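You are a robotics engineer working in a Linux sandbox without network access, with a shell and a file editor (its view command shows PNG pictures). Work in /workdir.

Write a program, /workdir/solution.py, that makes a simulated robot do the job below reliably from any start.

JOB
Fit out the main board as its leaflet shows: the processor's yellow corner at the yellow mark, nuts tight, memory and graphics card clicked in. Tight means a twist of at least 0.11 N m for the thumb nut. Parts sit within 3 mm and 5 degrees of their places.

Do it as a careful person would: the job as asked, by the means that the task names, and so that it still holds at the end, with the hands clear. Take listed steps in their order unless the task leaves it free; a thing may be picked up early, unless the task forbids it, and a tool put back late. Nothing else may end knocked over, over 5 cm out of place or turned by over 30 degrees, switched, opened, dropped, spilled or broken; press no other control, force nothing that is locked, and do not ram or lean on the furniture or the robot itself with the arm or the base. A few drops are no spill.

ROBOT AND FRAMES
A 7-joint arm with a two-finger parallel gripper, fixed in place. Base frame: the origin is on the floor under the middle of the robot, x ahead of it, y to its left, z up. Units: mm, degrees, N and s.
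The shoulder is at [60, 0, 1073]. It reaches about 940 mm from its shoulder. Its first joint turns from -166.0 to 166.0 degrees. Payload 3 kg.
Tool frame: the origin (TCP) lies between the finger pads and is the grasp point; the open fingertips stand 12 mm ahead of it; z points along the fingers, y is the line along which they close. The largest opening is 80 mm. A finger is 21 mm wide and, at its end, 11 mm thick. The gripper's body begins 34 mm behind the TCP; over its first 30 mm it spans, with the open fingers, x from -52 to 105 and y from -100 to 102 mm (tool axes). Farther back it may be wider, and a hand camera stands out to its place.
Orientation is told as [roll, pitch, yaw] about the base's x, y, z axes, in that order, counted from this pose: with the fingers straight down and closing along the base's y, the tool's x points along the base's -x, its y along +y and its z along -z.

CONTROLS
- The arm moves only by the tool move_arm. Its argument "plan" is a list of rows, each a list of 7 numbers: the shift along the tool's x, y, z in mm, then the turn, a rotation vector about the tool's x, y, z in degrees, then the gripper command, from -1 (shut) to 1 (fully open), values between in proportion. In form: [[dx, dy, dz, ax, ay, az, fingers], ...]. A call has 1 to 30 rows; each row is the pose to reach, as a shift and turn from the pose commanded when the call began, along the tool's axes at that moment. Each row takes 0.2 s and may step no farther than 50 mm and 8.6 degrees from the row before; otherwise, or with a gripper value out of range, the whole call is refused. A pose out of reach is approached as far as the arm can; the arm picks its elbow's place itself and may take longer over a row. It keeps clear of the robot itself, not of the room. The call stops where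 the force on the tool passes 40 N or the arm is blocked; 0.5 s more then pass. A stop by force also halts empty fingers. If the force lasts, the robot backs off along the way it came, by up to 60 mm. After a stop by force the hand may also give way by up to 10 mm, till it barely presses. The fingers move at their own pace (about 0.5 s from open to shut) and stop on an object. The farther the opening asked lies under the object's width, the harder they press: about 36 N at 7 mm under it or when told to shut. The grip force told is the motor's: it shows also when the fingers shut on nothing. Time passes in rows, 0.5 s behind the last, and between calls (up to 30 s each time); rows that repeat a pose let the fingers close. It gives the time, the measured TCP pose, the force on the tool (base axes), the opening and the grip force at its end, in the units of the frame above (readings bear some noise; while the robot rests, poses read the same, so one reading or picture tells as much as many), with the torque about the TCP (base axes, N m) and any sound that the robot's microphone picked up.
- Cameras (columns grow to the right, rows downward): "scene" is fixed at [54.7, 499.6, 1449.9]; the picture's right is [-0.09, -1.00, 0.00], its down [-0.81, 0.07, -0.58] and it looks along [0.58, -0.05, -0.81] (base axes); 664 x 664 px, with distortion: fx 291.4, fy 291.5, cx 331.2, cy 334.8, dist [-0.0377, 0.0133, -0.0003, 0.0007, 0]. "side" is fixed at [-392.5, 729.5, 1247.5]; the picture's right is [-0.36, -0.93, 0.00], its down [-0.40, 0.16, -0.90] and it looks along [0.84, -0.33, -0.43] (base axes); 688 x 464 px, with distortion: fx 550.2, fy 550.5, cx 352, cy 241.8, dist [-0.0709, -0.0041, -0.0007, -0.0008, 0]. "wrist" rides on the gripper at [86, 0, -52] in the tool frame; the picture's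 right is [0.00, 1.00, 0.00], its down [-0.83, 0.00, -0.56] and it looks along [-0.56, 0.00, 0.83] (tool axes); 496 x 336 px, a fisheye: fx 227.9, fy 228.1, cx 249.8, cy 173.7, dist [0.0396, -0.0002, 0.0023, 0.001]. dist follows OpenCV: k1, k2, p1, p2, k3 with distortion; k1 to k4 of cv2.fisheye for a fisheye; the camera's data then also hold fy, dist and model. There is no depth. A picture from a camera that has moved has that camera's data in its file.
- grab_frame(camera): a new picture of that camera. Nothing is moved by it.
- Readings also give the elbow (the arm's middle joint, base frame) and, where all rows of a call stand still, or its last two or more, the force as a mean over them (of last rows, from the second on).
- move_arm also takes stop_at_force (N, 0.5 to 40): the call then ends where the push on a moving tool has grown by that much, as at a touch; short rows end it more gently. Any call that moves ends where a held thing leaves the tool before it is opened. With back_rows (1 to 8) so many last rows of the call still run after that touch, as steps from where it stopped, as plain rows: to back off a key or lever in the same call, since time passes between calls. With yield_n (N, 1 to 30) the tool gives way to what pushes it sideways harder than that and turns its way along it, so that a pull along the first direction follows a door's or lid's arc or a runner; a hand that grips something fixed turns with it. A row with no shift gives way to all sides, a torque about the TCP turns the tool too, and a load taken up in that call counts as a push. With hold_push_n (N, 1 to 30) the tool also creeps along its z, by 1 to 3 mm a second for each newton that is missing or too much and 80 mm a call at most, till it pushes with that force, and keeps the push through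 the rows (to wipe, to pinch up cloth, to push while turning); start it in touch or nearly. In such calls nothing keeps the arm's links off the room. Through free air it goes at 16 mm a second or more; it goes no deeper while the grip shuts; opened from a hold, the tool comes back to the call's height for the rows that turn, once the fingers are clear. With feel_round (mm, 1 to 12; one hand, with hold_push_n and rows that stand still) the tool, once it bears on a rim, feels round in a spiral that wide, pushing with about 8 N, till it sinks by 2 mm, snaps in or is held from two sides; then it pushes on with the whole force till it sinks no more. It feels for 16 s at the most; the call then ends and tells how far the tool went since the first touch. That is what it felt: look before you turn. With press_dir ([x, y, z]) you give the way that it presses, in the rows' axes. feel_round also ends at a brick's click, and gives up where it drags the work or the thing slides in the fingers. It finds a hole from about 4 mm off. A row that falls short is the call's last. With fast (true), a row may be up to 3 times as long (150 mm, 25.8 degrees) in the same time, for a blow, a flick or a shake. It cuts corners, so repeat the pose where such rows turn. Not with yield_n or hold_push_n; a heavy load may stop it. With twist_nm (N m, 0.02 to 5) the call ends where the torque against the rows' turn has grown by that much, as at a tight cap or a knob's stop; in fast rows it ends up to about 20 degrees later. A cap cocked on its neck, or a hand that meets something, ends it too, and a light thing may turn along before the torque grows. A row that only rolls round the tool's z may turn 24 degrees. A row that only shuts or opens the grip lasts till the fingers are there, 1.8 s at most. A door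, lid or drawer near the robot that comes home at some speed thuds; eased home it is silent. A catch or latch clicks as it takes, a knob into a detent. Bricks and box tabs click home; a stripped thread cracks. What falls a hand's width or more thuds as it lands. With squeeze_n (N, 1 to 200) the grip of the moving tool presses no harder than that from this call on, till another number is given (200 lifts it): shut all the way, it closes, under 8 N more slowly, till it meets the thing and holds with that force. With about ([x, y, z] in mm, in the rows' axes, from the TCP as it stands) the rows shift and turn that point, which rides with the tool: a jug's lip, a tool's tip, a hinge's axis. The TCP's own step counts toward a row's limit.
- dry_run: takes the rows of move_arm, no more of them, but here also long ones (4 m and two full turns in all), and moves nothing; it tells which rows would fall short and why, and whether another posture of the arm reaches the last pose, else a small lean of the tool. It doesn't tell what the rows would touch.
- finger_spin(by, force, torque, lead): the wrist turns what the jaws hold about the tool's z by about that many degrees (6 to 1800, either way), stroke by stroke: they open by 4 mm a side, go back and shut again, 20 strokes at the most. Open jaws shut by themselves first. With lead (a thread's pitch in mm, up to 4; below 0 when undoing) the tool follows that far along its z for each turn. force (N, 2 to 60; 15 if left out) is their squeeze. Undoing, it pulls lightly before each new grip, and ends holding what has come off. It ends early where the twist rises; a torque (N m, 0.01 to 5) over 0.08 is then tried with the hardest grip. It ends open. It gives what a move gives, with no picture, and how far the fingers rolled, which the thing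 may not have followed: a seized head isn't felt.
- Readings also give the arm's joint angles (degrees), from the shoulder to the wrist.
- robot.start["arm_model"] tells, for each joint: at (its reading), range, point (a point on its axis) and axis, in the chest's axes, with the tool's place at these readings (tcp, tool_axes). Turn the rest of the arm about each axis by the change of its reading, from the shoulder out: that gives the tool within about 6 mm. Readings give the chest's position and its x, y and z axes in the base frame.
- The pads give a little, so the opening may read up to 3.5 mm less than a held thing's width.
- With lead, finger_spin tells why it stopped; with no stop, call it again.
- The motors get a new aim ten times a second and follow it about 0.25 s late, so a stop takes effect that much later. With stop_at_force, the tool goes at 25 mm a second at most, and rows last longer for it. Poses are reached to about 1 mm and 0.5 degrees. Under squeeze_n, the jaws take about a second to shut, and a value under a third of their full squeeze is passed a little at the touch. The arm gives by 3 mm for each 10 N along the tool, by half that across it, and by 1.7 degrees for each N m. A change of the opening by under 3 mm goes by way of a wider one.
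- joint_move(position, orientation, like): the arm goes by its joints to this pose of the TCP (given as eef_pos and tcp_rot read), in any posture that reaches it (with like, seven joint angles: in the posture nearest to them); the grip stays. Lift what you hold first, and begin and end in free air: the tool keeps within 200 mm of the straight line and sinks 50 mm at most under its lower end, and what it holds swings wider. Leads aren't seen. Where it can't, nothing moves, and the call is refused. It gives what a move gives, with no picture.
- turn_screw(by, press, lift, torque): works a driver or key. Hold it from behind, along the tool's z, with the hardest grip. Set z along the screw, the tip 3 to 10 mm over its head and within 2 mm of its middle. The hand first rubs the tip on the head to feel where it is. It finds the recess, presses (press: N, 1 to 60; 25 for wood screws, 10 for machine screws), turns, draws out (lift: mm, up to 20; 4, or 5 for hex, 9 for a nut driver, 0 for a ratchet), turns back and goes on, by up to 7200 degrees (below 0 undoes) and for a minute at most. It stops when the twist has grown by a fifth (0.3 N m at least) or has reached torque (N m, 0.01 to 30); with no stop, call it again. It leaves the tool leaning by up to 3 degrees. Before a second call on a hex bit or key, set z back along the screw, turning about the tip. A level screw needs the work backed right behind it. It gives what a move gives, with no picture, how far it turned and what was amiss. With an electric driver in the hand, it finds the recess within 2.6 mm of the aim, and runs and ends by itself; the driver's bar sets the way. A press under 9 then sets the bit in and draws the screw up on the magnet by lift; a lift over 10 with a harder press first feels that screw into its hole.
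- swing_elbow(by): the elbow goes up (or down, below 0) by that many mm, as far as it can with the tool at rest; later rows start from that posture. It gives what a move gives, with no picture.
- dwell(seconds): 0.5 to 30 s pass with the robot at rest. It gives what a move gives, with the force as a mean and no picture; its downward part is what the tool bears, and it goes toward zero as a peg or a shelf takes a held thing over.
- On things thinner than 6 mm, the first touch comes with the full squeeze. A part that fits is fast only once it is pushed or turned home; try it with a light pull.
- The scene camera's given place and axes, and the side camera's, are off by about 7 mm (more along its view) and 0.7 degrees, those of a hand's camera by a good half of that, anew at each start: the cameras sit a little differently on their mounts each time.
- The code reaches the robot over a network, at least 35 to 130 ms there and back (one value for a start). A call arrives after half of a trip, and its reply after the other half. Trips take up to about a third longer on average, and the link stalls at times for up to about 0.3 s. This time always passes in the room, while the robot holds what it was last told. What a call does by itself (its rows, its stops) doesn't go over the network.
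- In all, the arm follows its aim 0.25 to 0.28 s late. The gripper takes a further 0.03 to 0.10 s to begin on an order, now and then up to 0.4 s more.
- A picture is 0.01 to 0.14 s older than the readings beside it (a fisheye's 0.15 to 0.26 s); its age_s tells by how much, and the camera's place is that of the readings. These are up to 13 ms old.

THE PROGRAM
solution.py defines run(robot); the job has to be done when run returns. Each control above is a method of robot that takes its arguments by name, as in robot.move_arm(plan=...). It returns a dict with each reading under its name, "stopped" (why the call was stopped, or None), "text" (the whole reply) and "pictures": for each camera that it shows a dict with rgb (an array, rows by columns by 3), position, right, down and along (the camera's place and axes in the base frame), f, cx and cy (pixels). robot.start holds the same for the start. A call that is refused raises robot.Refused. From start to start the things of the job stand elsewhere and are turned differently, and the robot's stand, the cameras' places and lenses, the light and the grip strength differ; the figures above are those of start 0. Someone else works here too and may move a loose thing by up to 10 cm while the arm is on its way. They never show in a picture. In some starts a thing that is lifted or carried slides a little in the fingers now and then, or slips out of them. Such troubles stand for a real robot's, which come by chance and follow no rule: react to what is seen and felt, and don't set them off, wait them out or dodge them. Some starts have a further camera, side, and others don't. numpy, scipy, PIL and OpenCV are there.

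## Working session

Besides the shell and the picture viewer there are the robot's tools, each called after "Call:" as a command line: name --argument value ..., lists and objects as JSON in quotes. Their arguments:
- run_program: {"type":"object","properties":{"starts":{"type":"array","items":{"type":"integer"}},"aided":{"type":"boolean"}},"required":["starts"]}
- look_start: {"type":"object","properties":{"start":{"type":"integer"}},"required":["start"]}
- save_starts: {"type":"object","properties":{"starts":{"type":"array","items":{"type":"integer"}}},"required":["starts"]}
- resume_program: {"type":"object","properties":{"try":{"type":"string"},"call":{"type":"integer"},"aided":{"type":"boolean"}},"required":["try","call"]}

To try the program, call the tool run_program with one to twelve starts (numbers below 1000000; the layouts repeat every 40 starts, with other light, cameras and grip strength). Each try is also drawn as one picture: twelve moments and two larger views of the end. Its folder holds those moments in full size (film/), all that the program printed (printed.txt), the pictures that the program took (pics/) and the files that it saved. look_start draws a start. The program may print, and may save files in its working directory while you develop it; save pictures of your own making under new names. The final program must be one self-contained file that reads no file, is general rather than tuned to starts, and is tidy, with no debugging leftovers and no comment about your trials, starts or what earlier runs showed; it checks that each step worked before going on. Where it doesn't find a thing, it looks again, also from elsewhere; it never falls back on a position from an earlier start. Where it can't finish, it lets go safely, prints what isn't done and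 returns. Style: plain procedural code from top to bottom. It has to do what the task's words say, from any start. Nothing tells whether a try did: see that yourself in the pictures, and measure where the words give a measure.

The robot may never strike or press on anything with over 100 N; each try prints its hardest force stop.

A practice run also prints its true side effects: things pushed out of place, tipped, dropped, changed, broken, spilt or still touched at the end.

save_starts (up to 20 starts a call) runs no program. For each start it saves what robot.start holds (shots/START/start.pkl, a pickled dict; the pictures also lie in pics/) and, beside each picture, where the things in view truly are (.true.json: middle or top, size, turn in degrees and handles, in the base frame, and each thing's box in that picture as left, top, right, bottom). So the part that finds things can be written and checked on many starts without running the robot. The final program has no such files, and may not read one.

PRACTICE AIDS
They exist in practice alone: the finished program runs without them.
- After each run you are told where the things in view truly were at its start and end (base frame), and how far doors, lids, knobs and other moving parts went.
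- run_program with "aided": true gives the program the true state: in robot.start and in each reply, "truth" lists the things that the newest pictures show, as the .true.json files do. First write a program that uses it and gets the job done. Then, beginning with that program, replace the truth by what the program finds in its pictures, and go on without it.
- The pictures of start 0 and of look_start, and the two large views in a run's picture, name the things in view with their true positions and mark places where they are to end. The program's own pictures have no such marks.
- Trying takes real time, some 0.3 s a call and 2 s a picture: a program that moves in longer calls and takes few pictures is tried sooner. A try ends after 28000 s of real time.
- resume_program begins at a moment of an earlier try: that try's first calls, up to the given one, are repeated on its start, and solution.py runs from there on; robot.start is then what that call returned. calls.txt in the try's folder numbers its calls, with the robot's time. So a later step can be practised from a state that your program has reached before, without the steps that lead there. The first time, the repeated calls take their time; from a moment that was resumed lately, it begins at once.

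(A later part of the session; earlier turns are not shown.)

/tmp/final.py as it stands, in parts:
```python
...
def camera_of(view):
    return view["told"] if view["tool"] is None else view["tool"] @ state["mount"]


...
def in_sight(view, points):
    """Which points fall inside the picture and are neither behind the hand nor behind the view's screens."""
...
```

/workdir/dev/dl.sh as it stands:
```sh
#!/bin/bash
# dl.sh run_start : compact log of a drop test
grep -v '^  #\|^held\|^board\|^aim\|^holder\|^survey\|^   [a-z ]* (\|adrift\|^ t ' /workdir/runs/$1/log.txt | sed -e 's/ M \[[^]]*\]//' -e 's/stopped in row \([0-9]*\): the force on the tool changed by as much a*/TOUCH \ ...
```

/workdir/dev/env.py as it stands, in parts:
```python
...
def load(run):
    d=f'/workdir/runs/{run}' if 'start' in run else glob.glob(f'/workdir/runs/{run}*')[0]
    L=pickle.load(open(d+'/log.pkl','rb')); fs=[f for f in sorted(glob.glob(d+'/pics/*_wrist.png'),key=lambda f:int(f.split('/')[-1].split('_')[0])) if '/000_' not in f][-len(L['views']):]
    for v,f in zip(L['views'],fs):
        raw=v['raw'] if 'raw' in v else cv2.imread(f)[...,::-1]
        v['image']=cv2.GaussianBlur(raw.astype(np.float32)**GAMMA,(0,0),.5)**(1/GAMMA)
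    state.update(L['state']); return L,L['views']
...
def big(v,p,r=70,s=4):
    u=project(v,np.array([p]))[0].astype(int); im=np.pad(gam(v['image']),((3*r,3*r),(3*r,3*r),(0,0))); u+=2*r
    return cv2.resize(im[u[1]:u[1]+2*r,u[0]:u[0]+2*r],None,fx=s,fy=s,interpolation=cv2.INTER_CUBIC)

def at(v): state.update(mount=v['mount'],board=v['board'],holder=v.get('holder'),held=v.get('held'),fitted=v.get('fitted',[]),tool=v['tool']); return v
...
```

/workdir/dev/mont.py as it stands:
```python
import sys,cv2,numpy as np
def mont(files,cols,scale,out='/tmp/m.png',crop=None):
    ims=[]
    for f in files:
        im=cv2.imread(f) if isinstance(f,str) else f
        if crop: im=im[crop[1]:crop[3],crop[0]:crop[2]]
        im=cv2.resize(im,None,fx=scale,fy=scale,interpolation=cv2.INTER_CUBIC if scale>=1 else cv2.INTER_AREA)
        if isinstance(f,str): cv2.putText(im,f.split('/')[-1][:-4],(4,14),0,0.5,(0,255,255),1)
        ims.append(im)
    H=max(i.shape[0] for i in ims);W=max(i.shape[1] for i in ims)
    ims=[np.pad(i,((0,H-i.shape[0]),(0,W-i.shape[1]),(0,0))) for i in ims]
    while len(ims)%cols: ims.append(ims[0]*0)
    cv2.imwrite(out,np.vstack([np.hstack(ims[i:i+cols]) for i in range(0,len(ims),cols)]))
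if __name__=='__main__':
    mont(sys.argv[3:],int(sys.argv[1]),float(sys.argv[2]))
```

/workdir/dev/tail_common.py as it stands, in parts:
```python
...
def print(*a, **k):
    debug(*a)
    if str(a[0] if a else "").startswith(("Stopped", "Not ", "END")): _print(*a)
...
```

Call:
run_program --starts '[320,323,324,325,326,327,328,329,330,331,332,333]'

```text
start 320: the program ran to its end; ended at 1333 s after 539 calls; force stops 0; side effects: mb nut1 is still touched; picture: runs/037_start320/film.png
truly, at the start (base frame, mm): main board middle [537.0, 375.0, 765.0], turned 55.0 degrees; processor middle [334.0, 490.0, 760.0], turned -45.0 degrees; water block middle [438.0, 598.0, 766.0], turned 124.0 degrees; thumb nut middle [249.0, 601.0, 762.0], turned -124.0 degrees; thumb nut middle [129.0, 627.0, 753.0], turned -144.0 degrees; thumb nut middle [226.0, 521.0, 753.0], turned -116.0 degrees; thumb nut middle [247.0, 476.0, 753.0], turned -78.0 degrees; memory stick middle [304.0, 684.0, 769.0], turned -45.0 degrees; memory stick middle [339.0, 648.0, 769.0], turned -45.0 degrees; graphics card middle [459.0, 701.0, 805.0], turned -45.0 degrees; keycap middle [662.0, 163.0, 746.0], turned -50.0 degrees; keycap middle [699.0, 126.0, 746.0], turned -42.0 degrees; keycap middle [701.0, 202.0, 746.0], turned -39.0 degrees; keycap middle [738.0, 165.0, 746.0], turned -45.0 degrees; keycap middle [740.0, 240.0, 746.0], turned -50.0 degrees
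truly, at the end (base frame, mm): main board middle [537.0, 375.0, 765.0], turned 55.0 degrees; processor middle [556.0, 361.0, 773.0], turned 56.0 degrees; water block middle [557.0, 361.0, 787.0], turned -124.0 degrees; thumb nut middle [546.0, 415.0, 797.0], turned -121.0 degrees; thumb nut middle [288.0, 510.0, 786.0], turned 132.0 degrees; thumb nut middle [611.0, 371.0, 797.0], turned -163.0 degrees; thumb nut middle [566.0, 307.0, 797.0], turned -121.0 degrees; memory stick middle [304.0, 684.0, 769.0], turned -45.0 degrees; memory stick middle [339.0, 648.0, 769.0], turned -45.0 degrees; graphics card middle [459.0, 701.0, 805.0], turned -45.0 degrees; parts holder middle [377.0, 617.0, 759.0], turned -45.0 degrees; arcade stick case middle [108.0, 829.0, 786.0], turned -45.0 degrees; glue stick middle [431.0, 877.0, 788.0], turned -45.0 degrees
END drops 7 [2, 1, 0, 0, 0, 4]
END real 1852 cpu 267 {'grab_frame': (108, 143), 'move_arm': (428, 610), 'finger_spin': (3, 57)} fitted 5

start 323: the program ran to its end; ended at 1064 s after 460 calls; force stops 0; side effects: mb nut2 is still touched; picture: runs/037_start323/film.png
truly, at the start (base frame, mm): main board middle [525.0, 453.0, 765.0], turned 113.0 degrees; processor middle [228.0, 525.0, 760.0], turned -45.0 degrees; water block middle [322.0, 605.0, 766.0], turned -87.0 degrees; thumb nut middle [164.0, 779.0, 753.0], turned -48.0 degrees; thumb nut middle [76.0, 667.0, 753.0], turned -36.0 degrees; thumb nut middle [150.0, 549.0, 762.0], turned -167.0 degrees; thumb nut middle [186.0, 556.0, 762.0], turned -45.0 degrees; memory stick middle [198.0, 719.0, 769.0], turned -45.0 degrees; memory stick middle [233.0, 684.0, 769.0], turned -45.0 degrees; graphics card middle [353.0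, 737.0, 805.0], turned -45.0 degrees; keycap middle [556.0, 198.0, 746.0], turned -50.0 degrees; keycap middle [593.0, 161.0, 746.0], turned -42.0 degrees; keycap middle [595.0, 237.0, 746.0], turned -39.0 degrees; keycap middle [631.0, 200.0, 746.0], turned -45.0 degrees; keycap middle [634.0, 276.0, 746.0], turned -50.0 degrees; keycap middle [670.0, 239.0, 746.0], turned -42.0 degrees
truly, at the end (base frame, mm): main board middle [525.0, 453.0, 765.0], turned 113.0 degrees; processor middle [546.0, 462.0, 773.0], turned 113.0 degrees; water block middle [546.0, 463.0, 787.0], turned -67.0 degrees; thumb nut middle [567.0, 514.0, 797.0], turned -169.0 degrees; thumb nut middle [495.0, 483.0, 797.0], turned 170.0 degrees; thumb nut middle [429.0, 447.0, 818.0], turned -166.0 degrees; thumb nut middle [598.0, 442.0, 797.0], turned -138.0 degrees; memory stick middle [198.0, 719.0, 769.0], turned -45.0 degrees; memory stick middle [233.0, 684.0, 769.0], turned -45.0 degrees; graphics card middle [353.0, 737.0, 805.0], turned -45.0 degrees; parts holder middle [271.0, 653.0, 759.0], turned -45.0 degrees; keycap middle [634.0, 276.0, 746.0], turned -50.0 degrees; keycap middle [595.0, 237.0, 746.0], turned -39.0 degrees; keycap middle [672.0, 315.0, 746.0], turned -39.0 degrees; keycap middle [556.0, 198.0, 746.0], turned -50.0 degrees; keycap middle [670.0, 239.0, 746.0], turned -42.0 degrees
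END drops 7 [2, 1, 0, 0, 0, 4]
END real 1291 cpu 152 {'grab_frame': (95, 125), 'move_arm': (362, 500), 'finger_spin': (3, 62)} fitted 5

start 324: the program ran to its end; ended at 1061 s after 437 calls; force stops 0; side effects: mb nut1 is still touched; picture: runs/037_start324/film.png
truly, at the start (base frame, mm): main board middle [629.0, 423.0, 765.0], turned 6.0 degrees; processor middle [341.0, 491.0, 760.0], turned -48.0 degrees; water block middle [453.0, 588.0, 766.0], turned 143.0 degrees; thumb nut middle [172.0, 535.0, 753.0], turned 28.0 degrees; thumb nut middle [220.0, 616.0, 762.0], turned -131.0 degrees; thumb nut middle [329.0, 571.0, 762.0], turned 178.0 degrees; thumb nut middle [264.0, 464.0, 753.0], turned -165.0 degrees; memory stick middle [321.0, 685.0, 769.0], turned -48.0 degrees; memory stick middle [354.0, 648.0, 769.0], turned -48.0 degrees; graphics card middle [477.0, 695.0, 805.0], turned -48.0 degrees; parts holder middle [390.0, 615.0, 759.0], turned -48.0 degrees
truly, at the end (base frame, mm): main board middle [629.0, 422.0, 765.0], turned 6.0 degrees; processor middle [631.0, 398.0, 773.0], turned 6.0 degrees; water block middle [631.0, 399.0, 787.0], turned -174.0 degrees; thumb nut middle [674.0, 364.0, 797.0], turned -9.0 degrees; thumb nut middle [527.0, 464.0, 806.0], turned -65.0 degrees; thumb nut middle [666.0, 441.0, 797.0], turned 98.0 degrees; thumb nut middle [596.0, 355.0, 797.0], turned 116.0 degrees; memory stick middle [321.0, 685.0, 769.0], turned -48.0 degrees; memory stick middle [354.0, 648.0, 769.0], turned -48.0 degrees; graphics card middle [477.0, 695.0, 805.0], turned -48.0 degrees; parts holder middle [390.0, 615.0, 759.0], turned -48.0 degrees; keycap middle [740.0, 240.0, 746.0], turned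 -50.0 degrees; keycap middle [779.0, 279.0, 746.0], turned -39.0 degrees; keycap middle [701.0, 202.0, 746.0], turned -39.0 degrees; keycap middle [662.0, 163.0, 746.0], turned -50.0 degrees; leaflet middle [749.0, 736.0, 873.0], turned -49.0 degrees
END drops 7 [2, 1, 0, 0, 0, 4]
END real 1486 cpu 199 {'grab_frame': (93, 114), 'move_arm': (341, 505), 'finger_spin': (3, 76)} fitted 5

start 325: the program ran to its end; ended at 1127 s after 446 calls; force stops 0; side effects: mb nut1 is still touched; picture: runs/037_start325/film.png
truly, at the start (base frame, mm): main board middle [580.0, 494.0, 765.0], turned 53.0 degrees; processor middle [293.0, 569.0, 760.0], turned -45.0 degrees; water block middle [405.0, 617.0, 762.0], turned 150.0 degrees; thumb nut middle [148.0, 677.0, 762.0], turned 105.0 degrees; thumb nut middle [183.0, 774.0, 753.0], turned -31.0 degrees; thumb nut middle [292.0, 641.0, 762.0], turned -23.0 degrees; thumb nut middle [218.0, 594.0, 762.0], turned 140.0 degrees; memory stick middle [262.0, 763.0, 769.0], turned -45.0 degrees; memory stick middle [297.0, 728.0, 769.0], turned -45.0 degrees; graphics card middle [418.0, 780.0, 805.0], turned -45.0 degrees; keycap middle [626.0, 269.0, 746.0], turned -50.0 degrees; keycap middle [665.0, 308.0, 746.0], turned -39.0 degrees; keycap middle [663.0, 232.0, 746.0], turned -42.0 degrees; keycap middle [702.0, 271.0, 746.0], turned -45.0 degrees; keycap middle [704.0, 346.0, 746.0], turned -50.0 degrees; keycap middle [741.0, 310.0, 746.0], turned -42.0 degrees
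truly, at the end (base frame, mm): main board middle [569.0, 481.0, 765.0], turned 52.0 degrees; processor middle [588.0, 467.0, 773.0], turned 52.0 degrees; water block middle [588.0, 466.0, 787.0], turned 52.0 degrees; thumb nut middle [642.0, 473.0, 797.0], turned 42.0 degrees; thumb nut middle [291.0, 570.0, 796.0], turned -154.0 degrees; thumb nut middle [594.0, 412.0, 797.0], turned -66.0 degrees; thumb nut middle [581.0, 521.0, 797.0], turned 121.0 degrees; memory stick middle [262.0, 763.0, 769.0], turned -45.0 degrees; memory stick middle [297.0, 728.0, 769.0], turned -45.0 degrees; graphics card middle [418.0, 780.0, 805.0], turned -45.0 degrees; parts holder middle [335.0, 697.0, 759.0], turned -45.0 degrees; glue stick middle [396.0, 983.0, 788.0], turned -45.0 degrees; arcade stick case middle [73.0, 936.0, 786.0], turned -45.0 degrees
END drops 7 [2, 1, 0, 0, 0, 4]
END real 1478 cpu 210 {'grab_frame': (96, 125), 'move_arm': (347, 506), 'finger_spin': (3, 52)} fitted 5

start 326: the program ran to its end; ended at 1881 s after 672 calls; force stops 0; side effects: mb nut0 is still touched; picture: runs/037_start326/film.png
truly, at the start (base frame, mm): main board middle [627.0, 443.0, 765.0], turned 43.0 degrees; processor middle [280.0, 549.0, 760.0], turned -49.0 degrees; water block middle [433.0, 573.0, 758.0], turned 141.0 degrees; thumb nut middle [185.0, 624.0, 762.0], turned 128.0 degrees; thumb nut middle [195.0, 527.0, 753.0], turned -157.0 degrees; thumb nut middle [260.0, 629.0, 762.0], turned -141.0 degrees; thumb nut middle [304.0, 649.0, 762.0], turned 160.0 degrees; memory stick middle [265.0, 744.0, 769.0], turned -49.0 degrees; memory stick middle [297.0, 706.0, 769.0], turned -49.0 degrees; graphics card middle [421.0, 750.0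, 805.0], turned -49.0 degrees; keycap middle [626.0, 198.0, 746.0], turned -50.0 degrees; keycap middle [665.0, 237.0, 746.0], turned -39.0 degrees; keycap middle [663.0, 161.0, 746.0], turned -42.0 degrees; keycap middle [704.0, 276.0, 746.0], turned -50.0 degrees; keycap middle [702.0, 200.0, 746.0], turned -45.0 degrees; keycap middle [741.0, 239.0, 746.0], turned -42.0 degrees
truly, at the end (base frame, mm): main board middle [614.0, 430.0, 765.0], turned 43.0 degrees; processor middle [630.0, 413.0, 773.0], turned 43.0 degrees; water block middle [631.0, 412.0, 787.0], turned 43.0 degrees; thumb nut middle [280.0, 550.0, 796.0], turned 145.0 degrees; thumb nut middle [685.0, 410.0, 797.0], turned 98.0 degrees; thumb nut middle [628.0, 357.0, 797.0], turned 160.0 degrees; thumb nut middle [633.0, 468.0, 797.0], turned 72.0 degrees; memory stick middle [265.0, 744.0, 769.0], turned -50.0 degrees; memory stick middle [297.0, 706.0, 769.0], turned -50.0 degrees; graphics card middle [421.0, 750.0, 805.0], turned -50.0 degrees; parts holder middle [332.0, 673.0, 759.0], turned -50.0 degrees; glue stick middle [396.0, 912.0, 788.0], turned -45.0 degrees; arcade stick case middle [73.0, 865.0, 786.0], turned -45.0 degrees
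END drops 7 [2, 1, 0, 0, 0, 4]
END real 2773 cpu 617 {'grab_frame': (171, 281), 'move_arm': (498, 900), 'finger_spin': (3, 52)} fitted 5

start 327: the program ran to its end; ended at 1635 s after 549 calls; force stops 0; side effects: none; picture: runs/037_start327/film.png
truly, at the start (base frame, mm): main board middle [666.0, 351.0, 765.0], turned -72.0 degrees; processor middle [417.0, 462.0, 760.0], turned -41.0 degrees; water block middle [525.0, 535.0, 762.0], turned 136.0 degrees; thumb nut middle [215.0, 570.0, 753.0], turned -94.0 degrees; thumb nut middle [242.0, 646.0, 753.0], turned -27.0 degrees; thumb nut middle [328.0, 540.0, 762.0], turned -176.0 degrees; thumb nut middle [379.0, 531.0, 762.0], turned -119.0 degrees; memory stick middle [374.0, 653.0, 769.0], turned -41.0 degrees; memory stick middle [411.0, 620.0, 769.0], turned -41.0 degrees; graphics card middle [528.0, 681.0, 805.0], turned -41.0 degrees
truly, at the end (base frame, mm): main board middle [666.0, 351.0, 765.0], turned -72.0 degrees; processor middle [495.0, 394.0, 742.0], turned -90.0 degrees; water block middle [525.0, 535.0, 762.0], turned 136.0 degrees; thumb nut middle [215.0, 570.0, 753.0], turned -94.0 degrees; thumb nut middle [242.0, 646.0, 753.0], turned -27.0 degrees; thumb nut middle [328.0, 540.0, 762.0], turned -176.0 degrees; thumb nut middle [379.0, 531.0, 762.0], turned -119.0 degrees; memory stick middle [374.0, 653.0, 769.0], turned -41.0 degrees; memory stick middle [411.0, 620.0, 769.0], turned -41.0 degrees; graphics card middle [528.0, 681.0, 805.0], turned -41.0 degrees; keycap middle [775.0, 205.0, 746.0], turned -50.0 degrees; keycap middle [814.0, 244.0, 746.0], turned -39.0 degrees; keycap middle [736.0, 166.0, 746.0], turned -39.0 degrees;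 keycap middle [697.0, 127.0, 746.0], turned -50.0 degrees; keycap middle [812.0, 168.0, 746.0], turned -42.0 degrees; keycap middle [851.0, 207.0, 746.0], turned -45.0 degrees
Stopped: no processor was found. after drop 1
END drops 1 [2, 1, 0, 0, 0, 4]
END real 2649 cpu 587 {'grab_frame': (246, 345), 'move_arm': (303, 708)} fitted 0

start 328: the program ran to its end; ended at 1276 s after 544 calls; force stops 0; side effects: none; picture: runs/037_start328/film.png
truly, at the start (base frame, mm): main board middle [734.0, -28.0, 765.0], turned 91.0 degrees; processor middle [613.0, 189.0, 760.0], turned -92.0 degrees; water block middle [733.0, 199.0, 767.0], turned -92.0 degrees; thumb nut middle [708.0, 412.0, 753.0], turned -90.0 degrees; thumb nut middle [590.0, 293.0, 762.0], turned 167.0 degrees; thumb nut middle [610.0, 251.0, 762.0], turned 134.0 degrees; thumb nut middle [663.0, 261.0, 762.0], turned -54.0 degrees; memory stick middle [734.0, 343.0, 769.0], turned -92.0 degrees; memory stick middle [732.0, 293.0, 769.0], turned -92.0 degrees; graphics card middle [853.0, 241.0, 805.0], turned -92.0 degrees; keycap middle [633.0, -253.0, 746.0], turned -95.0 degrees; keycap middle [633.0, -305.0, 746.0], turned -87.0 degrees; keycap middle [688.0, -253.0, 746.0], turned -84.0 degrees; keycap middle [688.0, -305.0, 746.0], turned -90.0 degrees; keycap middle [743.0, -253.0, 746.0], turned -95.0 degrees; keycap middle [743.0, -305.0, 746.0], turned -87.0 degrees
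truly, at the end (base frame, mm): main board middle [734.0, -28.0, 765.0], turned 91.0 degrees; processor middle [758.0, -27.0, 773.0], turned 91.0 degrees; water block middle [758.0, -27.0, 787.0], turned -89.0 degrees; thumb nut middle [796.0, 12.0, 797.0], turned -173.0 degrees; thumb nut middle [718.0, 11.0, 797.0], turned 113.0 degrees; thumb nut middle [705.0, -44.0, 783.0], turned 22.0 degrees; thumb nut middle [798.0, -66.0, 797.0], turned -155.0 degrees; memory stick middle [734.0, 343.0, 769.0], turned -92.0 degrees; memory stick middle [732.0, 293.0, 769.0], turned -92.0 degrees; graphics card middle [853.0, 241.0, 805.0], turned -92.0 degrees; keycap middle [798.0, -253.0, 746.0], turned -84.0 degrees; keycap middle [743.0, -253.0, 746.0], turned -95.0 degrees; keycap middle [688.0, -253.0, 746.0], turned -84.0 degrees; keycap middle [798.0, -305.0, 746.0], turned -90.0 degrees; keycap middle [743.0, -305.0, 746.0], turned -87.0 degrees; keycap middle [633.0, -253.0, 746.0], turned -95.0 degrees
Stopped: the thumb nut is no longer where it was seen. after drop 5
END drops 5 [2, 1, 0, 0, 0, 4]
END real 1902 cpu 295 {'grab_frame': (174, 209), 'move_arm': (367, 537), 'finger_spin': (3, 64)} fitted 5

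start 329: the program ran to its end; ended at 1341 s after 561 calls; force stops 0; side effects: mb nut0 is still touched; picture: runs/037_start329/film.png
truly, at the start (base frame, mm): main board middle [511.0, 386.0, 765.0], turned -67.0 degrees; processor middle [220.0, 485.0, 760.0], turned -46.0 degrees; water block middle [338.0, 563.0, 764.0], turned -57.0 degrees; thumb nut middle [88.0, 566.0, 762.0], turned -154.0 degrees; thumb nut middle [46.0, 589.0, 753.0], turned -176.0 degrees; thumb nut middle [139.0, 553.0, 762.0], turned 115.0 degrees; thumb nut middle [178.0, 517.0, 762.0], turned -46.0 degrees; memory stick middle [193.0, 679.0, 769.0], turned -46.0 degrees; memory stick middle [227.0, 643.0, 769.0], turned -46.0 degrees; graphics card middle [348.0, 694.0, 805.0], turned -46.0 degrees; parts holder middle [265.0, 612.0, 759.0], turned -46.0 degrees; leaflet middle [607.0, 714.0, 873.0], turned -40.0 degrees
truly, at the end (base frame, mm): main board middle [510.0, 385.0, 765.0], turned -67.0 degrees; processor middle [488.0, 376.0, 773.0], turned -67.0 degrees; water block middle [489.0, 376.0, 787.0], turned -67.0 degrees; thumb nut middle [358.0, 477.0, 778.0], turned 113.0 degrees; thumb nut middle [467.0, 325.0, 797.0], turned 54.0 degrees; thumb nut middle [539.0, 355.0, 797.0], turned -48.0 degrees; thumb nut middle [437.0, 397.0, 797.0], turned -167.0 degrees; memory stick middle [193.0, 679.0, 769.0], turned -46.0 degrees; memory stick middle [227.0, 643.0, 769.0], turned -46.0 degrees; graphics card middle [348.0, 694.0, 805.0], turned -46.0 degrees; parts holder middle [265.0, 612.0, 759.0], turned -46.0 degrees; leaflet middle [607.0, 714.0, 873.0], turned -40.0 degrees; glue stick middle [325.0, 841.0, 788.0], turned -45.0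 degrees; keycap middle [634.0, 205.0, 746.0], turned -50.0 degrees; keycap middle [595.0, 166.0, 746.0], turned -39.0 degrees; keycap middle [672.0, 244.0, 746.0], turned -39.0 degrees
END drops 7 [2, 1, 0, 0, 0, 4]
END real 1867 cpu 279 {'grab_frame': (161, 200), 'move_arm': (397, 576), 'finger_spin': (3, 67)} fitted 5

start 330: the program ran to its end; ended at 1332 s after 470 calls; force stops 0; side effects: none; picture: runs/037_start330/film.png
truly, at the start (base frame, mm): main board middle [706.0, 397.0, 765.0], turned -35.0 degrees; processor middle [422.0, 449.0, 760.0], turned -44.0 degrees; water block middle [521.0, 528.0, 766.0], turned 147.0 degrees; thumb nut middle [236.0, 571.0, 753.0], turned 126.0 degrees; thumb nut middle [248.0, 525.0, 753.0], turned -43.0 degrees; thumb nut middle [354.0, 547.0, 762.0], turned -143.0 degrees; thumb nut middle [366.0, 484.0, 762.0], turned -54.0 degrees; memory stick middle [389.0, 642.0, 769.0], turned -44.0 degrees; memory stick middle [425.0, 607.0, 769.0], turned -44.0 degrees; graphics card middle [544.0, 661.0, 805.0], turned -44.0 degrees; parts holder middle [463.0, 576.0, 759.0], turned -44.0 degrees; keycap middle [733.0, 92.0, 746.0], turned -50.0 degrees
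truly, at the end (base frame, mm): main board middle [670.0, 362.0, 765.0], turned -45.0 degrees; processor middle [653.0, 345.0, 773.0], turned -45.0 degrees; water block middle [653.0, 344.0, 787.0], turned 135.0 degrees; thumb nut middle [653.0, 290.0, 797.0], turned 28.0 degrees; thumb nut middle [708.0, 345.0, 797.0], turned -128.0 degrees; thumb nut middle [598.0, 345.0, 797.0], turned 151.0 degrees; thumb nut middle [366.0, 484.0, 762.0], turned -54.0 degrees; memory stick middle [389.0, 642.0, 769.0], turned -44.0 degrees; memory stick middle [425.0, 607.0, 769.0], turned -44.0 degrees; graphics card middle [544.0, 661.0, 805.0], turned -44.0 degrees; keycap middle [810.0, 170.0, 746.0], turned -50.0 degrees; keycap middle [771.0, 131.0, 746.0], turned -39.0 degrees; keycap middle [849.0, 209.0, 746.0], turned -39.0 degrees; keycap middle [733.0, 92.0, 746.0], turned -50.0 degrees; parts holder middle [463.0, 576.0, 759.0], turned -44.0 degrees; keycap middle [847.0, 133.0, 746.0], turned -42.0 degrees
Stopped: the thumb nut is no longer where it was seen. after drop 3
END drops 3 [2, 1, 0, 0, 0, 4]
END real 2231 cpu 437 {'grab_frame': (138, 236), 'move_arm': (329, 570), 'finger_spin': (3, 67)} fitted 5

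start 331: the program ran to its end; ended at 1437 s after 561 calls; force stops 0; side effects: mb nut2 is still touched; picture: runs/037_start331/film.png
truly, at the start (base frame, mm): main board middle [687.0, -174.0, 765.0], turned -95.0 degrees; processor middle [533.0, 60.0, 760.0], turned -90.0 degrees; water block middle [637.0, 22.0, 762.0], turned 81.0 degrees; thumb nut middle [566.0, 271.0, 753.0], turned 117.0 degrees; thumb nut middle [502.0, 280.0, 753.0], turned -8.0 degrees; thumb nut middle [547.0, 137.0, 762.0], turned 177.0 degrees; thumb nut middle [478.0, 106.0, 753.0], turned 52.0 degrees; memory stick middle [648.0, 219.0, 769.0], turned -90.0 degrees; memory stick middle [648.0, 169.0, 769.0], turned -90.0 degrees; graphics card middle [770.0, 122.0, 805.0], turned -90.0 degrees; parts holder middle [653.0, 120.0, 759.0], turned -90.0 degrees; arcade stick case middle [613.0, 460.0, 786.0], turned -90.0 degrees
truly, at the end (base frame, mm): main board middle [689.0, -175.0, 765.0], turned -96.0 degrees; processor middle [665.0, -173.0, 773.0], turned -96.0 degrees; water block middle [665.0, -173.0, 787.0], turned 84.0 degrees; thumb nut middle [623.0, -208.0, 797.0], turned 28.0 degrees; thumb nut middle [700.0, -216.0, 797.0], turned -139.0 degrees; thumb nut middle [537.0, 54.0, 796.0], turned -39.0 degrees; thumb nut middle [630.0, -130.0, 797.0], turned -12.0 degrees; memory stick middle [648.0, 219.0, 769.0], turned -90.0 degrees; memory stick middle [648.0, 169.0, 769.0], turned -90.0 degrees; graphics card middle [770.0, 122.0, 805.0], turned -90.0 degrees; parts holder middle [653.0, 120.0, 759.0], turned -90.0 degrees; glue stick middle [875.0, 265.0, 788.0], turned -90.0 degrees; arcade stick case middle [613.0, 460.0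, 786.0], turned -90.0 degrees; leaflet middle [951.0, -57.0, 873.0], turned -95.0 degrees
END drops 7 [2, 1, 0, 0, 0, 4]
END real 2799 cpu 639 {'grab_frame': (117, 150), 'move_arm': (441, 744), 'finger_spin': (3, 74)} fitted 5

start 332: the program ran to its end; ended at 1537 s after 625 calls; force stops 0; side effects: mb nut0 is still touched; picture: runs/037_start332/film.png
truly, at the start (base frame, mm): main board middle [678.0, 387.0, 765.0], turned -48.0 degrees; processor middle [441.0, 455.0, 760.0], turned -45.0 degrees; water block middle [499.0, 549.0, 767.0], turned 121.0 degrees; thumb nut middle [225.0, 601.0, 753.0], turned -19.0 degrees; thumb nut middle [281.0, 624.0, 753.0], turned 43.0 degrees; thumb nut middle [345.0, 673.0, 753.0], turned 171.0 degrees; thumb nut middle [415.0, 520.0, 762.0], turned -160.0 degrees; memory stick middle [410.0, 648.0, 769.0], turned -45.0 degrees; memory stick middle [445.0, 613.0, 769.0], turned -45.0 degrees; graphics card middle [565.0, 666.0, 805.0], turned -45.0 degrees
truly, at the end (base frame, mm): main board middle [663.0, 371.0, 765.0], turned -51.0 degrees; processor middle [645.0, 356.0, 773.0], turned -51.0 degrees; water block middle [646.0, 356.0, 787.0], turned 129.0 degrees; thumb nut middle [375.0, 533.0, 786.0], turned -160.0 degrees; thumb nut middle [700.0, 350.0, 797.0], turned -106.0 degrees; thumb nut middle [639.0, 301.0, 797.0], turned 33.0 degrees; thumb nut middle [590.0, 362.0, 797.0], turned 111.0 degrees; memory stick middle [410.0, 648.0, 769.0], turned -45.0 degrees; memory stick middle [445.0, 613.0, 769.0], turned -45.0 degrees; graphics card middle [565.0, 666.0, 805.0], turned -45.0 degrees; parts holder middle [483.0, 582.0, 759.0], turned -45.0 degrees; arcade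 stick case middle [214.0, 794.0, 786.0], turned -45.0 degrees; glue stick middle [537.0, 841.0, 788.0], turned -45.0 degrees; cotton bud pot middle [594.0, 919.0, 787.0], turned -45.0 degrees
END drops 7 [2, 1, 0, 0, 0, 4]
END real 2235 cpu 337 {'grab_frame': (153, 194), 'move_arm': (469, 786), 'finger_spin': (3, 71)} fitted 5

start 333: the program ran to its end; ended at 1389 s after 581 calls; force stops 0; side effects: none; picture: runs/037_start333/film.png
truly, at the start (base frame, mm): main board middle [675.0, 378.0, 765.0], turned -150.0 degrees; processor middle [393.0, 531.0, 760.0], turned -48.0 degrees; water block middle [531.0, 554.0, 759.0], turned 43.0 degrees; thumb nut middle [253.0, 554.0, 753.0], turned -102.0 degrees; thumb nut middle [294.0, 594.0, 762.0], turned -132.0 degrees; thumb nut middle [334.0, 467.0, 753.0], turned 143.0 degrees; thumb nut middle [402.0, 610.0, 762.0], turned -142.0 degrees; memory stick middle [373.0, 726.0, 769.0], turned -48.0 degrees; memory stick middle [407.0, 689.0, 769.0], turned -48.0 degrees; graphics card middle [530.0, 734.0, 805.0], turned -48.0 degrees
truly, at the end (base frame, mm): main board middle [662.0, 371.0, 765.0], turned -148.0 degrees; processor middle [649.0, 391.0, 773.0], turned -148.0 degrees; water block middle [650.0, 391.0, 787.0], turned 32.0 degrees; thumb nut middle [596.0, 403.0, 797.0], turned 40.0 degrees; thumb nut middle [637.0, 337.0, 797.0], turned -154.0 degrees; thumb nut middle [662.0, 445.0, 797.0], turned 94.0 degrees; thumb nut middle [703.0, 379.0, 798.0], turned 65.0 degrees; memory stick middle [373.0, 726.0, 769.0], turned -48.0 degrees; memory stick middle [407.0, 689.0, 769.0], turned -48.0 degrees; graphics card middle [530.0, 734.0, 805.0], turned -48.0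 degrees; keycap middle [771.0, 202.0, 746.0], turned -39.0 degrees; keycap middle [810.0, 240.0, 746.0], turned -50.0 degrees; keycap middle [733.0, 163.0, 746.0], turned -50.0 degrees; keycap middle [849.0, 279.0, 746.0], turned -39.0 degrees; keycap middle [808.0, 165.0, 746.0], turned -45.0 degrees; keycap middle [847.0, 204.0, 746.0], turned -42.0 degrees
Stopped: the thumb nut is no longer where it was seen. after drop 5
END drops 5 [2, 1, 0, 0, 0, 4]
END real 2242 cpu 376 {'grab_frame': (171, 307), 'move_arm': (407, 603), 'finger_spin': (3, 60)} fitted 5
```

```bash
cd /workdir; for n in 327 330; do echo "#### $n"; dev/dl.sh 037_start$n 170 | grep -v '^down\|^lean\|^spin\|^fitted?' | tail -42; done
```

```text
#### 327
calibrated (665.96 351.02 767.26 | yaw -71.77 tilt 0.00) [ 85.21  -3.18 -51.  ]
PLAN [2, 1, 0, 0, 0, 4]
===== processor
see processor (417.70 461.74 761.11 | yaw -41.31 tilt 0.46) [0.84] 
grasp processor 2 (0.00 0.00 8.50 | 127.28 -127.28 -0.00) w 40 52 tool (417.73 461.67 769.61 | yaw 48.69 tilt 0.46)
see processor (417.41 462.31 760.27 | yaw -41.11 tilt 1.00) [0.87] 
shut t 73.7 F [0.06, 0.09, 0.28] w 38.9 32.5 |  
DROPPED processor row 8 of 8 (598.40 366.60 826.00 | yaw 24.50 tilt 179.90)
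see processor (533.13 402.72 782.08 | yaw 77.31 tilt 22.90) [(0.19), 0.22] fallen
TROUBLE the processor is no longer where it was seen
see processor (-47.62 854.43 744.36 | yaw -37.40 tilt 0.02) [(0.04), 0.11] 
TROUBLE the processor is no longer where it was seen
see processor (-34.83 863.69 753.31 | yaw -47.24 tilt 25.09) [0.07, 0.18] fallen
TROUBLE the processor is no longer where it was seen
see processor (-72.70 898.54 752.66 | yaw 26.43 tilt 32.73) [0.07, (0.09)] fallen
TROUBLE the processor is no longer where it was seen
see processor (-33.54 862.84 755.44 | yaw -46.21 tilt 24.48) [0.06, 0.2] fallen
TROUBLE the processor is no longer where it was seen
see processor (-45.43 856.99 744.92 | yaw -40.80 tilt 0.04) [0.11, 0.13] 
TROUBLE the processor is no longer where it was seen
see processor (588.81 274.48 777.48 | yaw 66.76 tilt 0.06) [0.17, 0.27] 
TROUBLE the processor is no longer where it was seen
see processor (-33.78 861.44 754.37 | yaw -44.28 tilt 28.03) [0.17, 0.22] fallen
TROUBLE the processor is no longer where it was seen
Stopped: no processor was found. after drop 1
END drops 1 [2, 1, 0, 0, 0, 4]
END real 2649 cpu 587 {'grab_frame': (246, 345), 'move_arm': (303, 708)} fitted 0
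#### 330
shut t 557.1 F [0.07, -0.13, 0.28] w 14.6 27.0 |  
===== thumb nut
see thumb nut (235.31 571.49 752.98 | yaw -0.00 tilt 0.03) [0.56, 0.54] 
grasp thumb nut 13 (0.00 0.00 12.00 | 155.88 -90.00 0.00) w 15 27 tool (235.31 571.48 764.98 | yaw 120.00 tilt 0.03)
see thumb nut (235.54 570.92 752.90 | yaw 0.00 tilt 0.06) [0.72, 0.69] 
shut t 634.0 F [-0.25, -0.03, -0.01] w 14.6 26.6 |  
===== thumb nut
see thumb nut (846.40 209.23 753.00 | yaw 180.00 tilt 180.00) [0.26, 0.28] 
TROUBLE the thumb nut is no longer where it was seen
see thumb nut (621.69 337.77 775.45 | yaw -141.89 tilt 90.00) [0.29, 0.4] 
TROUBLE the thumb nut is no longer where it was seen
see thumb nut (632.61 335.01 776.33 | yaw -57.98 tilt 116.88) [0.25, (0.37)] fallen
TROUBLE the thumb nut is no longer where it was seen
see thumb nut (633.07 334.42 771.81 | yaw -56.70 tilt 65.65) [0.23, (0.37)] fallen
TROUBLE the thumb nut is no longer where it was seen
see thumb nut (621.22 336.64 782.60 | yaw -138.99 tilt 131.97) [0.25, (0.28)] fallen
TROUBLE the thumb nut is no longer where it was seen
see thumb nut (623.02 335.05 775.33 | yaw -115.24 tilt 90.00) [0.23, 0.29] 
TROUBLE the thumb nut is no longer where it was seen
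see thumb nut (618.31 337.79 785.83 | yaw -139.00 tilt 131.70) [0.23, (0.29)] fallen
TROUBLE the thumb nut is no longer where it was seen
see thumb nut (623.00 337.17 775.27 | yaw -143.61 tilt 90.00) [0.24, 0.31] 
TROUBLE the thumb nut is no longer where it was seen
see thumb nut (622.79 330.29 777.24 | yaw -97.83 tilt 122.78) [0.23, (0.33)] fallen
TROUBLE the thumb nut is no longer where it was seen
see thumb nut (621.19 337.10 775.35 | yaw -140.65 tilt 90.00) [0.28, 0.37] 
TROUBLE the thumb nut is no longer where it was seen
see thumb nut (619.96 336.94 775.31 | yaw -138.43 tilt 90.01) [0.26, 0.44] 
TROUBLE the thumb nut is no longer where it was seen
see thumb nut (622.58 337.45 775.36 | yaw -140.81 tilt 90.00) [0.24, 0.33] 
TROUBLE the thumb nut is no longer where it was seen
see thumb nut (619.81 337.60 775.35 | yaw 40.95 tilt 90.00) [0.21, 0.39] 
TROUBLE the thumb nut is no longer where it was seen
see thumb nut (622.48 336.07 775.34 | yaw -117.60 tilt 90.00) [0.24, 0.28] 
TROUBLE the thumb nut is no longer where it was seen
see thumb nut (636.40 334.62 771.43 | yaw -55.89 tilt 63.57) [0.2, (0.39)] fallen
TROUBLE the thumb nut is no longer where it was seen
see thumb nut (621.34 337.23 775.40 | yaw 39.26 tilt 90.00) [0.23, 0.34] 
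TROUBLE the thumb nut is no longer where it was seen
Stopped: the thumb nut is no longer where it was seen. after drop 3
END drops 3 [2, 1, 0, 0, 0, 4]
END real 2231 cpu 437 {'grab_frame': (138, 236), 'move_arm': (329, 570), 'finger_spin': (3, 67)} fitted 5
```

```bash
cd /workdir && for n in 328 333; do echo "#### $n"; dev/dl.sh 037_start$n 170 | grep -v '^down\|^lean\|^spin\|^fitted?' | tail -40; done
```

```text
#### 328
grasp thumb nut 22 (0.00 0.00 12.00 | 127.28 -127.28 -0.00) w 15 27 tool (657.31 111.00 764.99 | yaw 90.00 tilt 0.10)
see thumb nut (657.20 111.03 753.01 | yaw 0.02 tilt 0.21) [0.83, 0.81] 
shut t 668.9 F [0.0, 0.0, 0.12] w 14.7 26.7 |  
REGAINED thumb nut
DROPPED thumb nut row 14 of 14 (718.60 -67.60 836.60 | yaw 15.70 tilt 179.37)
see thumb nut (707.45 -47.94 775.49 | yaw 24.17 tilt 90.01) [(0.25), 0.46] 
TROUBLE the thumb nut is no longer where it was seen
see thumb nut (811.77 -5.40 784.93 | yaw -92.13 tilt 55.55) [0.15, 0.25] fallen
TROUBLE the thumb nut is no longer where it was seen
see thumb nut (801.02 1.19 775.38 | yaw -160.04 tilt 90.00) [(0.08), 0.24] 
TROUBLE the thumb nut is no longer where it was seen
see thumb nut (807.21 -7.18 784.98 | yaw 176.34 tilt 49.79) [0.19, 0.25] fallen
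TROUBLE the thumb nut is no longer where it was seen
see thumb nut (818.61 -96.84 770.54 | yaw -87.35 tilt 115.21) [0.24, (0.25)] fallen
TROUBLE the thumb nut is no longer where it was seen
see thumb nut (639.51 616.31 748.01 | yaw 98.75 tilt 90.00) [0.06, 0.15] 
TROUBLE the thumb nut is no longer where it was seen
see thumb nut (815.63 -16.70 781.36 | yaw -158.46 tilt 85.89) [0.19, 0.25] fallen
TROUBLE the thumb nut is no longer where it was seen
see thumb nut (812.98 -10.53 779.11 | yaw 179.04 tilt 135.59) [0.19, (0.29)] fallen
TROUBLE the thumb nut is no longer where it was seen
see thumb nut (816.77 -90.59 778.44 | yaw 141.94 tilt 116.90) [0.15, (0.26)] fallen
TROUBLE the thumb nut is no longer where it was seen
see thumb nut (817.45 -90.86 777.04 | yaw -103.57 tilt 66.93) [0.23, (0.3)] fallen
TROUBLE the thumb nut is no longer where it was seen
see thumb nut (816.72 -90.83 778.79 | yaw -71.58 tilt 73.73) [0.21, (0.27)] fallen
TROUBLE the thumb nut is no longer where it was seen
see thumb nut (817.49 -90.97 777.29 | yaw -110.35 tilt 71.02) [0.19, (0.31)] fallen
TROUBLE the thumb nut is no longer where it was seen
see thumb nut (817.71 -90.89 777.21 | yaw -104.10 tilt 63.04) [0.15, (0.29)] fallen
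TROUBLE the thumb nut is no longer where it was seen
see thumb nut (819.31 -94.66 773.67 | yaw -96.81 tilt 59.35) [0.13, (0.3)] fallen
TROUBLE the thumb nut is no longer where it was seen
see thumb nut (816.71 -93.05 775.39 | yaw 138.79 tilt 89.99) [0.19, 0.26] 
TROUBLE the thumb nut is no longer where it was seen
see thumb nut (820.75 -94.65 774.19 | yaw -104.46 tilt 68.88) [0.15, (0.26)] fallen
TROUBLE the thumb nut is no longer where it was seen
Stopped: the thumb nut is no longer where it was seen. after drop 5
END drops 5 [2, 1, 0, 0, 0, 4]
END real 1902 cpu 295 {'grab_frame': (174, 209), 'move_arm': (367, 537), 'finger_spin': (3, 64)} fitted 5
#### 333
grasp thumb nut 14 (0.00 0.00 12.00 | 166.30 -68.88 0.00) w 15 27 tool (510.09 525.33 764.99 | yaw 135.00 tilt 0.01)
see thumb nut (510.08 525.40 752.95 | yaw 0.00 tilt 0.03) [0.89, 0.88] 
shut t 808.5 F [0.01, 0.05, 0.19] w 14.5 42.6 |  
REGAINED thumb nut
DROPPED thumb nut row 19 of 19 (702.90 378.50 836.10 | yaw 2.20 tilt 179.60)
see thumb nut (681.85 441.34 783.35 | yaw -35.75 tilt 31.47) [0.2, 0.23] fallen
TROUBLE the thumb nut is no longer where it was seen
see thumb nut (691.97 438.26 775.15 | yaw -56.48 tilt 48.76) [0.2, (0.32)] fallen
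TROUBLE the thumb nut is no longer where it was seen
see thumb nut (680.12 438.29 788.90 | yaw -149.31 tilt 44.89) [0.21, 0.33] fallen
TROUBLE the thumb nut is no longer where it was seen
see thumb nut (678.74 438.58 789.79 | yaw -123.75 tilt 44.12) [0.21, 0.29] fallen
TROUBLE the thumb nut is no longer where it was seen
see thumb nut (685.64 437.33 781.88 | yaw -120.32 tilt 46.54) [0.2, 0.27] fallen
TROUBLE the thumb nut is no longer where it was seen
see thumb nut (678.75 441.84 784.06 | yaw -17.21 tilt 23.83) [0.22, 0.26] fallen
TROUBLE the thumb nut is no longer where it was seen
see thumb nut (694.82 437.62 772.24 | yaw -56.78 tilt 49.15) [0.21, (0.29)] fallen
TROUBLE the thumb nut is no longer where it was seen
see thumb nut (689.72 438.72 777.89 | yaw -55.16 tilt 49.34) [0.2, (0.29)] fallen
TROUBLE the thumb nut is no longer where it was seen
see thumb nut (680.93 437.79 785.23 | yaw -79.94 tilt 137.66) [0.16, 0.27] fallen
TROUBLE the thumb nut is no longer where it was seen
see thumb nut (688.58 435.61 778.18 | yaw -82.30 tilt 132.95) [0.21, (0.28)] fallen
TROUBLE the thumb nut is no longer where it was seen
see thumb nut (685.79 439.27 782.29 | yaw -80.86 tilt 48.97) [0.2, 0.3] fallen
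TROUBLE the thumb nut is no longer where it was seen
see thumb nut (663.18 485.56 773.78 | yaw -101.01 tilt 109.31) [(0.15), 0.13] fallen
TROUBLE the thumb nut is no longer where it was seen
see thumb nut (708.75 376.03 790.96 | yaw 59.79 tilt 19.41) [0.21, 0.32] fallen
TROUBLE the thumb nut is no longer where it was seen
see thumb nut (658.62 327.63 782.19 | yaw -76.05 tilt 47.62) [0.1, 0.28] fallen
TROUBLE the thumb nut is no longer where it was seen
see thumb nut (658.43 327.56 782.17 | yaw -75.74 tilt 46.89) [0.13, 0.28] fallen
TROUBLE the thumb nut is no longer where it was seen
see thumb nut (658.51 328.91 782.24 | yaw -79.84 tilt 48.17) [0.15, 0.23] fallen
TROUBLE the thumb nut is no longer where it was seen
Stopped: the thumb nut is no longer where it was seen. after drop 5
END drops 5 [2, 1, 0, 0, 0, 4]
END real 2242 cpu 376 {'grab_frame': (171, 307), 'move_arm': (407, 603), 'finger_spin': (3, 60)} fitted 5
```

```bash
cd /workdir && grep -n -A12 '^survey' runs/037_start330/log.txt | grep 'thumb nut\|survey' | cut -c1-120 | head -40; cat > /tmp/a.py <<'E'
exec(open('/workdir/dev/env.py').read())
rows=[]
for run,p,t0 in (('037_start327',(495,394,744),80),('037_start330',(366,484,762),0),('037_start328',(705,-44,783),680),('037_start330',(621,337,778),640)):
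    L,V=load(run); ims=[]; c=[]
    for v in V:
        if v['time']<t0: continue
        at(v)
        if v['board'] is not None and in_sight(v,np.array([p],float)).all(): c.append((np.linalg.norm(camera_of(v)[:3,3]-p),v['n']))
    c=[n for _,n in c]; c=c[:6] if len(c)<12 else c[:12:2]
    print(run,c)
    for n in c: ims.append(big(at(V[n]),np.array(p,float),40,3))
    rows.append(np.hstack(ims+[np.zeros_like(ims[0])]*(6-len(ims))))
cv2.imwrite('/tmp/a.png',np.vstack(rows))
E
python3 /tmp/a.py
```

```text
11:survey 
12-   thumb nut (353.68 548.08 762.01 | yaw -0.00 tilt 0.01) 0.91 
14-   thumb nut (235.62 570.60 752.99 | yaw 0.00 tilt 0.02) 0.87 
17-   thumb nut (247.51 524.68 753.00 | yaw -0.00 tilt 0.02) 0.81 
19-   thumb nut (368.54 481.57 762.52 | yaw -119.48 tilt 18.33) 0.76 
46:survey 
47-   thumb nut (353.55 547.54 762.01 | yaw -0.00 tilt 0.01) 0.89 
48-   thumb nut (235.72 570.48 752.97 | yaw 0.00 tilt 0.03) 0.88 
51-   thumb nut (247.61 524.37 752.98 | yaw 0.00 tilt 0.03) 0.84 
55-   thumb nut (767.82 62.27 752.61 | yaw -117.37 tilt 62.25) 0.66 
56-   thumb nut (838.64 212.24 753.11 | yaw -99.40 tilt 37.21) 0.59 
57-   thumb nut (962.91 143.33 754.46 | yaw -79.65 tilt 116.11) 0.56
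88:survey 
89-   thumb nut (361.35 487.85 756.94 | yaw 43.93 tilt 90.03) 0.91 
90-   thumb nut (353.40 547.48 762.00 | yaw -0.00 tilt 0.01) 0.90 
91-   thumb nut (235.71 570.29 752.99 | yaw 0.00 tilt 0.03) 0.88 
96-   thumb nut (247.43 524.15 752.97 | yaw 0.00 tilt 0.04) 0.80 
136:survey 
137-   thumb nut (353.34 547.42 762.00 | yaw -0.00 tilt 0.01) 0.91 
139-   thumb nut (235.50 570.73 752.97 | yaw 0.00 tilt 0.04) 0.91 
141-   thumb nut (247.37 524.28 752.98 | yaw 0.00 tilt 0.03) 0.84 
144-   thumb nut (841.56 212.81 752.03 | yaw -114.18 tilt 116.56) 0.61 
145-   thumb nut (764.00 61.88 751.36 | yaw -116.80 tilt 116.44) 0.60 
146-   thumb nut (954.65 149.22 751.53 | yaw -79.46 tilt 61.30) 0.54
226:survey 
228-   thumb nut (614.84 329.94 775.35 | yaw -121.29 tilt 90.01) 0.88 
233-see thumb nut (621.69 337.77 775.45 | yaw -141.89 tilt 90.00) [0.29, 0.4] 
234-TROUBLE the thumb nut is no longer where it was seen
241:survey 
243-   thumb nut (611.34 334.41 780.32 | yaw -0.00 tilt 0.01) 0.87 
248-see thumb nut (632.61 335.01 776.33 | yaw -57.98 tilt 116.88) [0.25, np.float64(0.37)] fallen
249-TROUBLE the thumb nut is no longer where it was seen
256:survey 
257-   thumb nut (611.21 334.23 780.33 | yaw -0.00 tilt 0.01) 0.92 
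263-see thumb nut (633.07 334.42 771.81 | yaw -56.70 tilt 65.65) [0.23, np.float64(0.37)] fallen
264-TROUBLE the thumb nut is no longer where it was seen
271:survey 
272-   thumb nut (611.38 334.20 780.33 | yaw -0.00 tilt 0.01) 0.88 
278-see thumb nut (621.22 336.64 782.60 | yaw -138.99 tilt 131.97) [0.25, np.float64(0.28)] fallen
279-TROUBLE the thumb nut is no longer where it was seen
037_start327 [10, 12, 15, 18, 23, 25]
037_start330 [5, 7, 11, 13, 19, 23]
037_start328 [62, 64, 66, 68, 71, 73]
037_start330 [57, 59, 62, 65, 67, 70]
```

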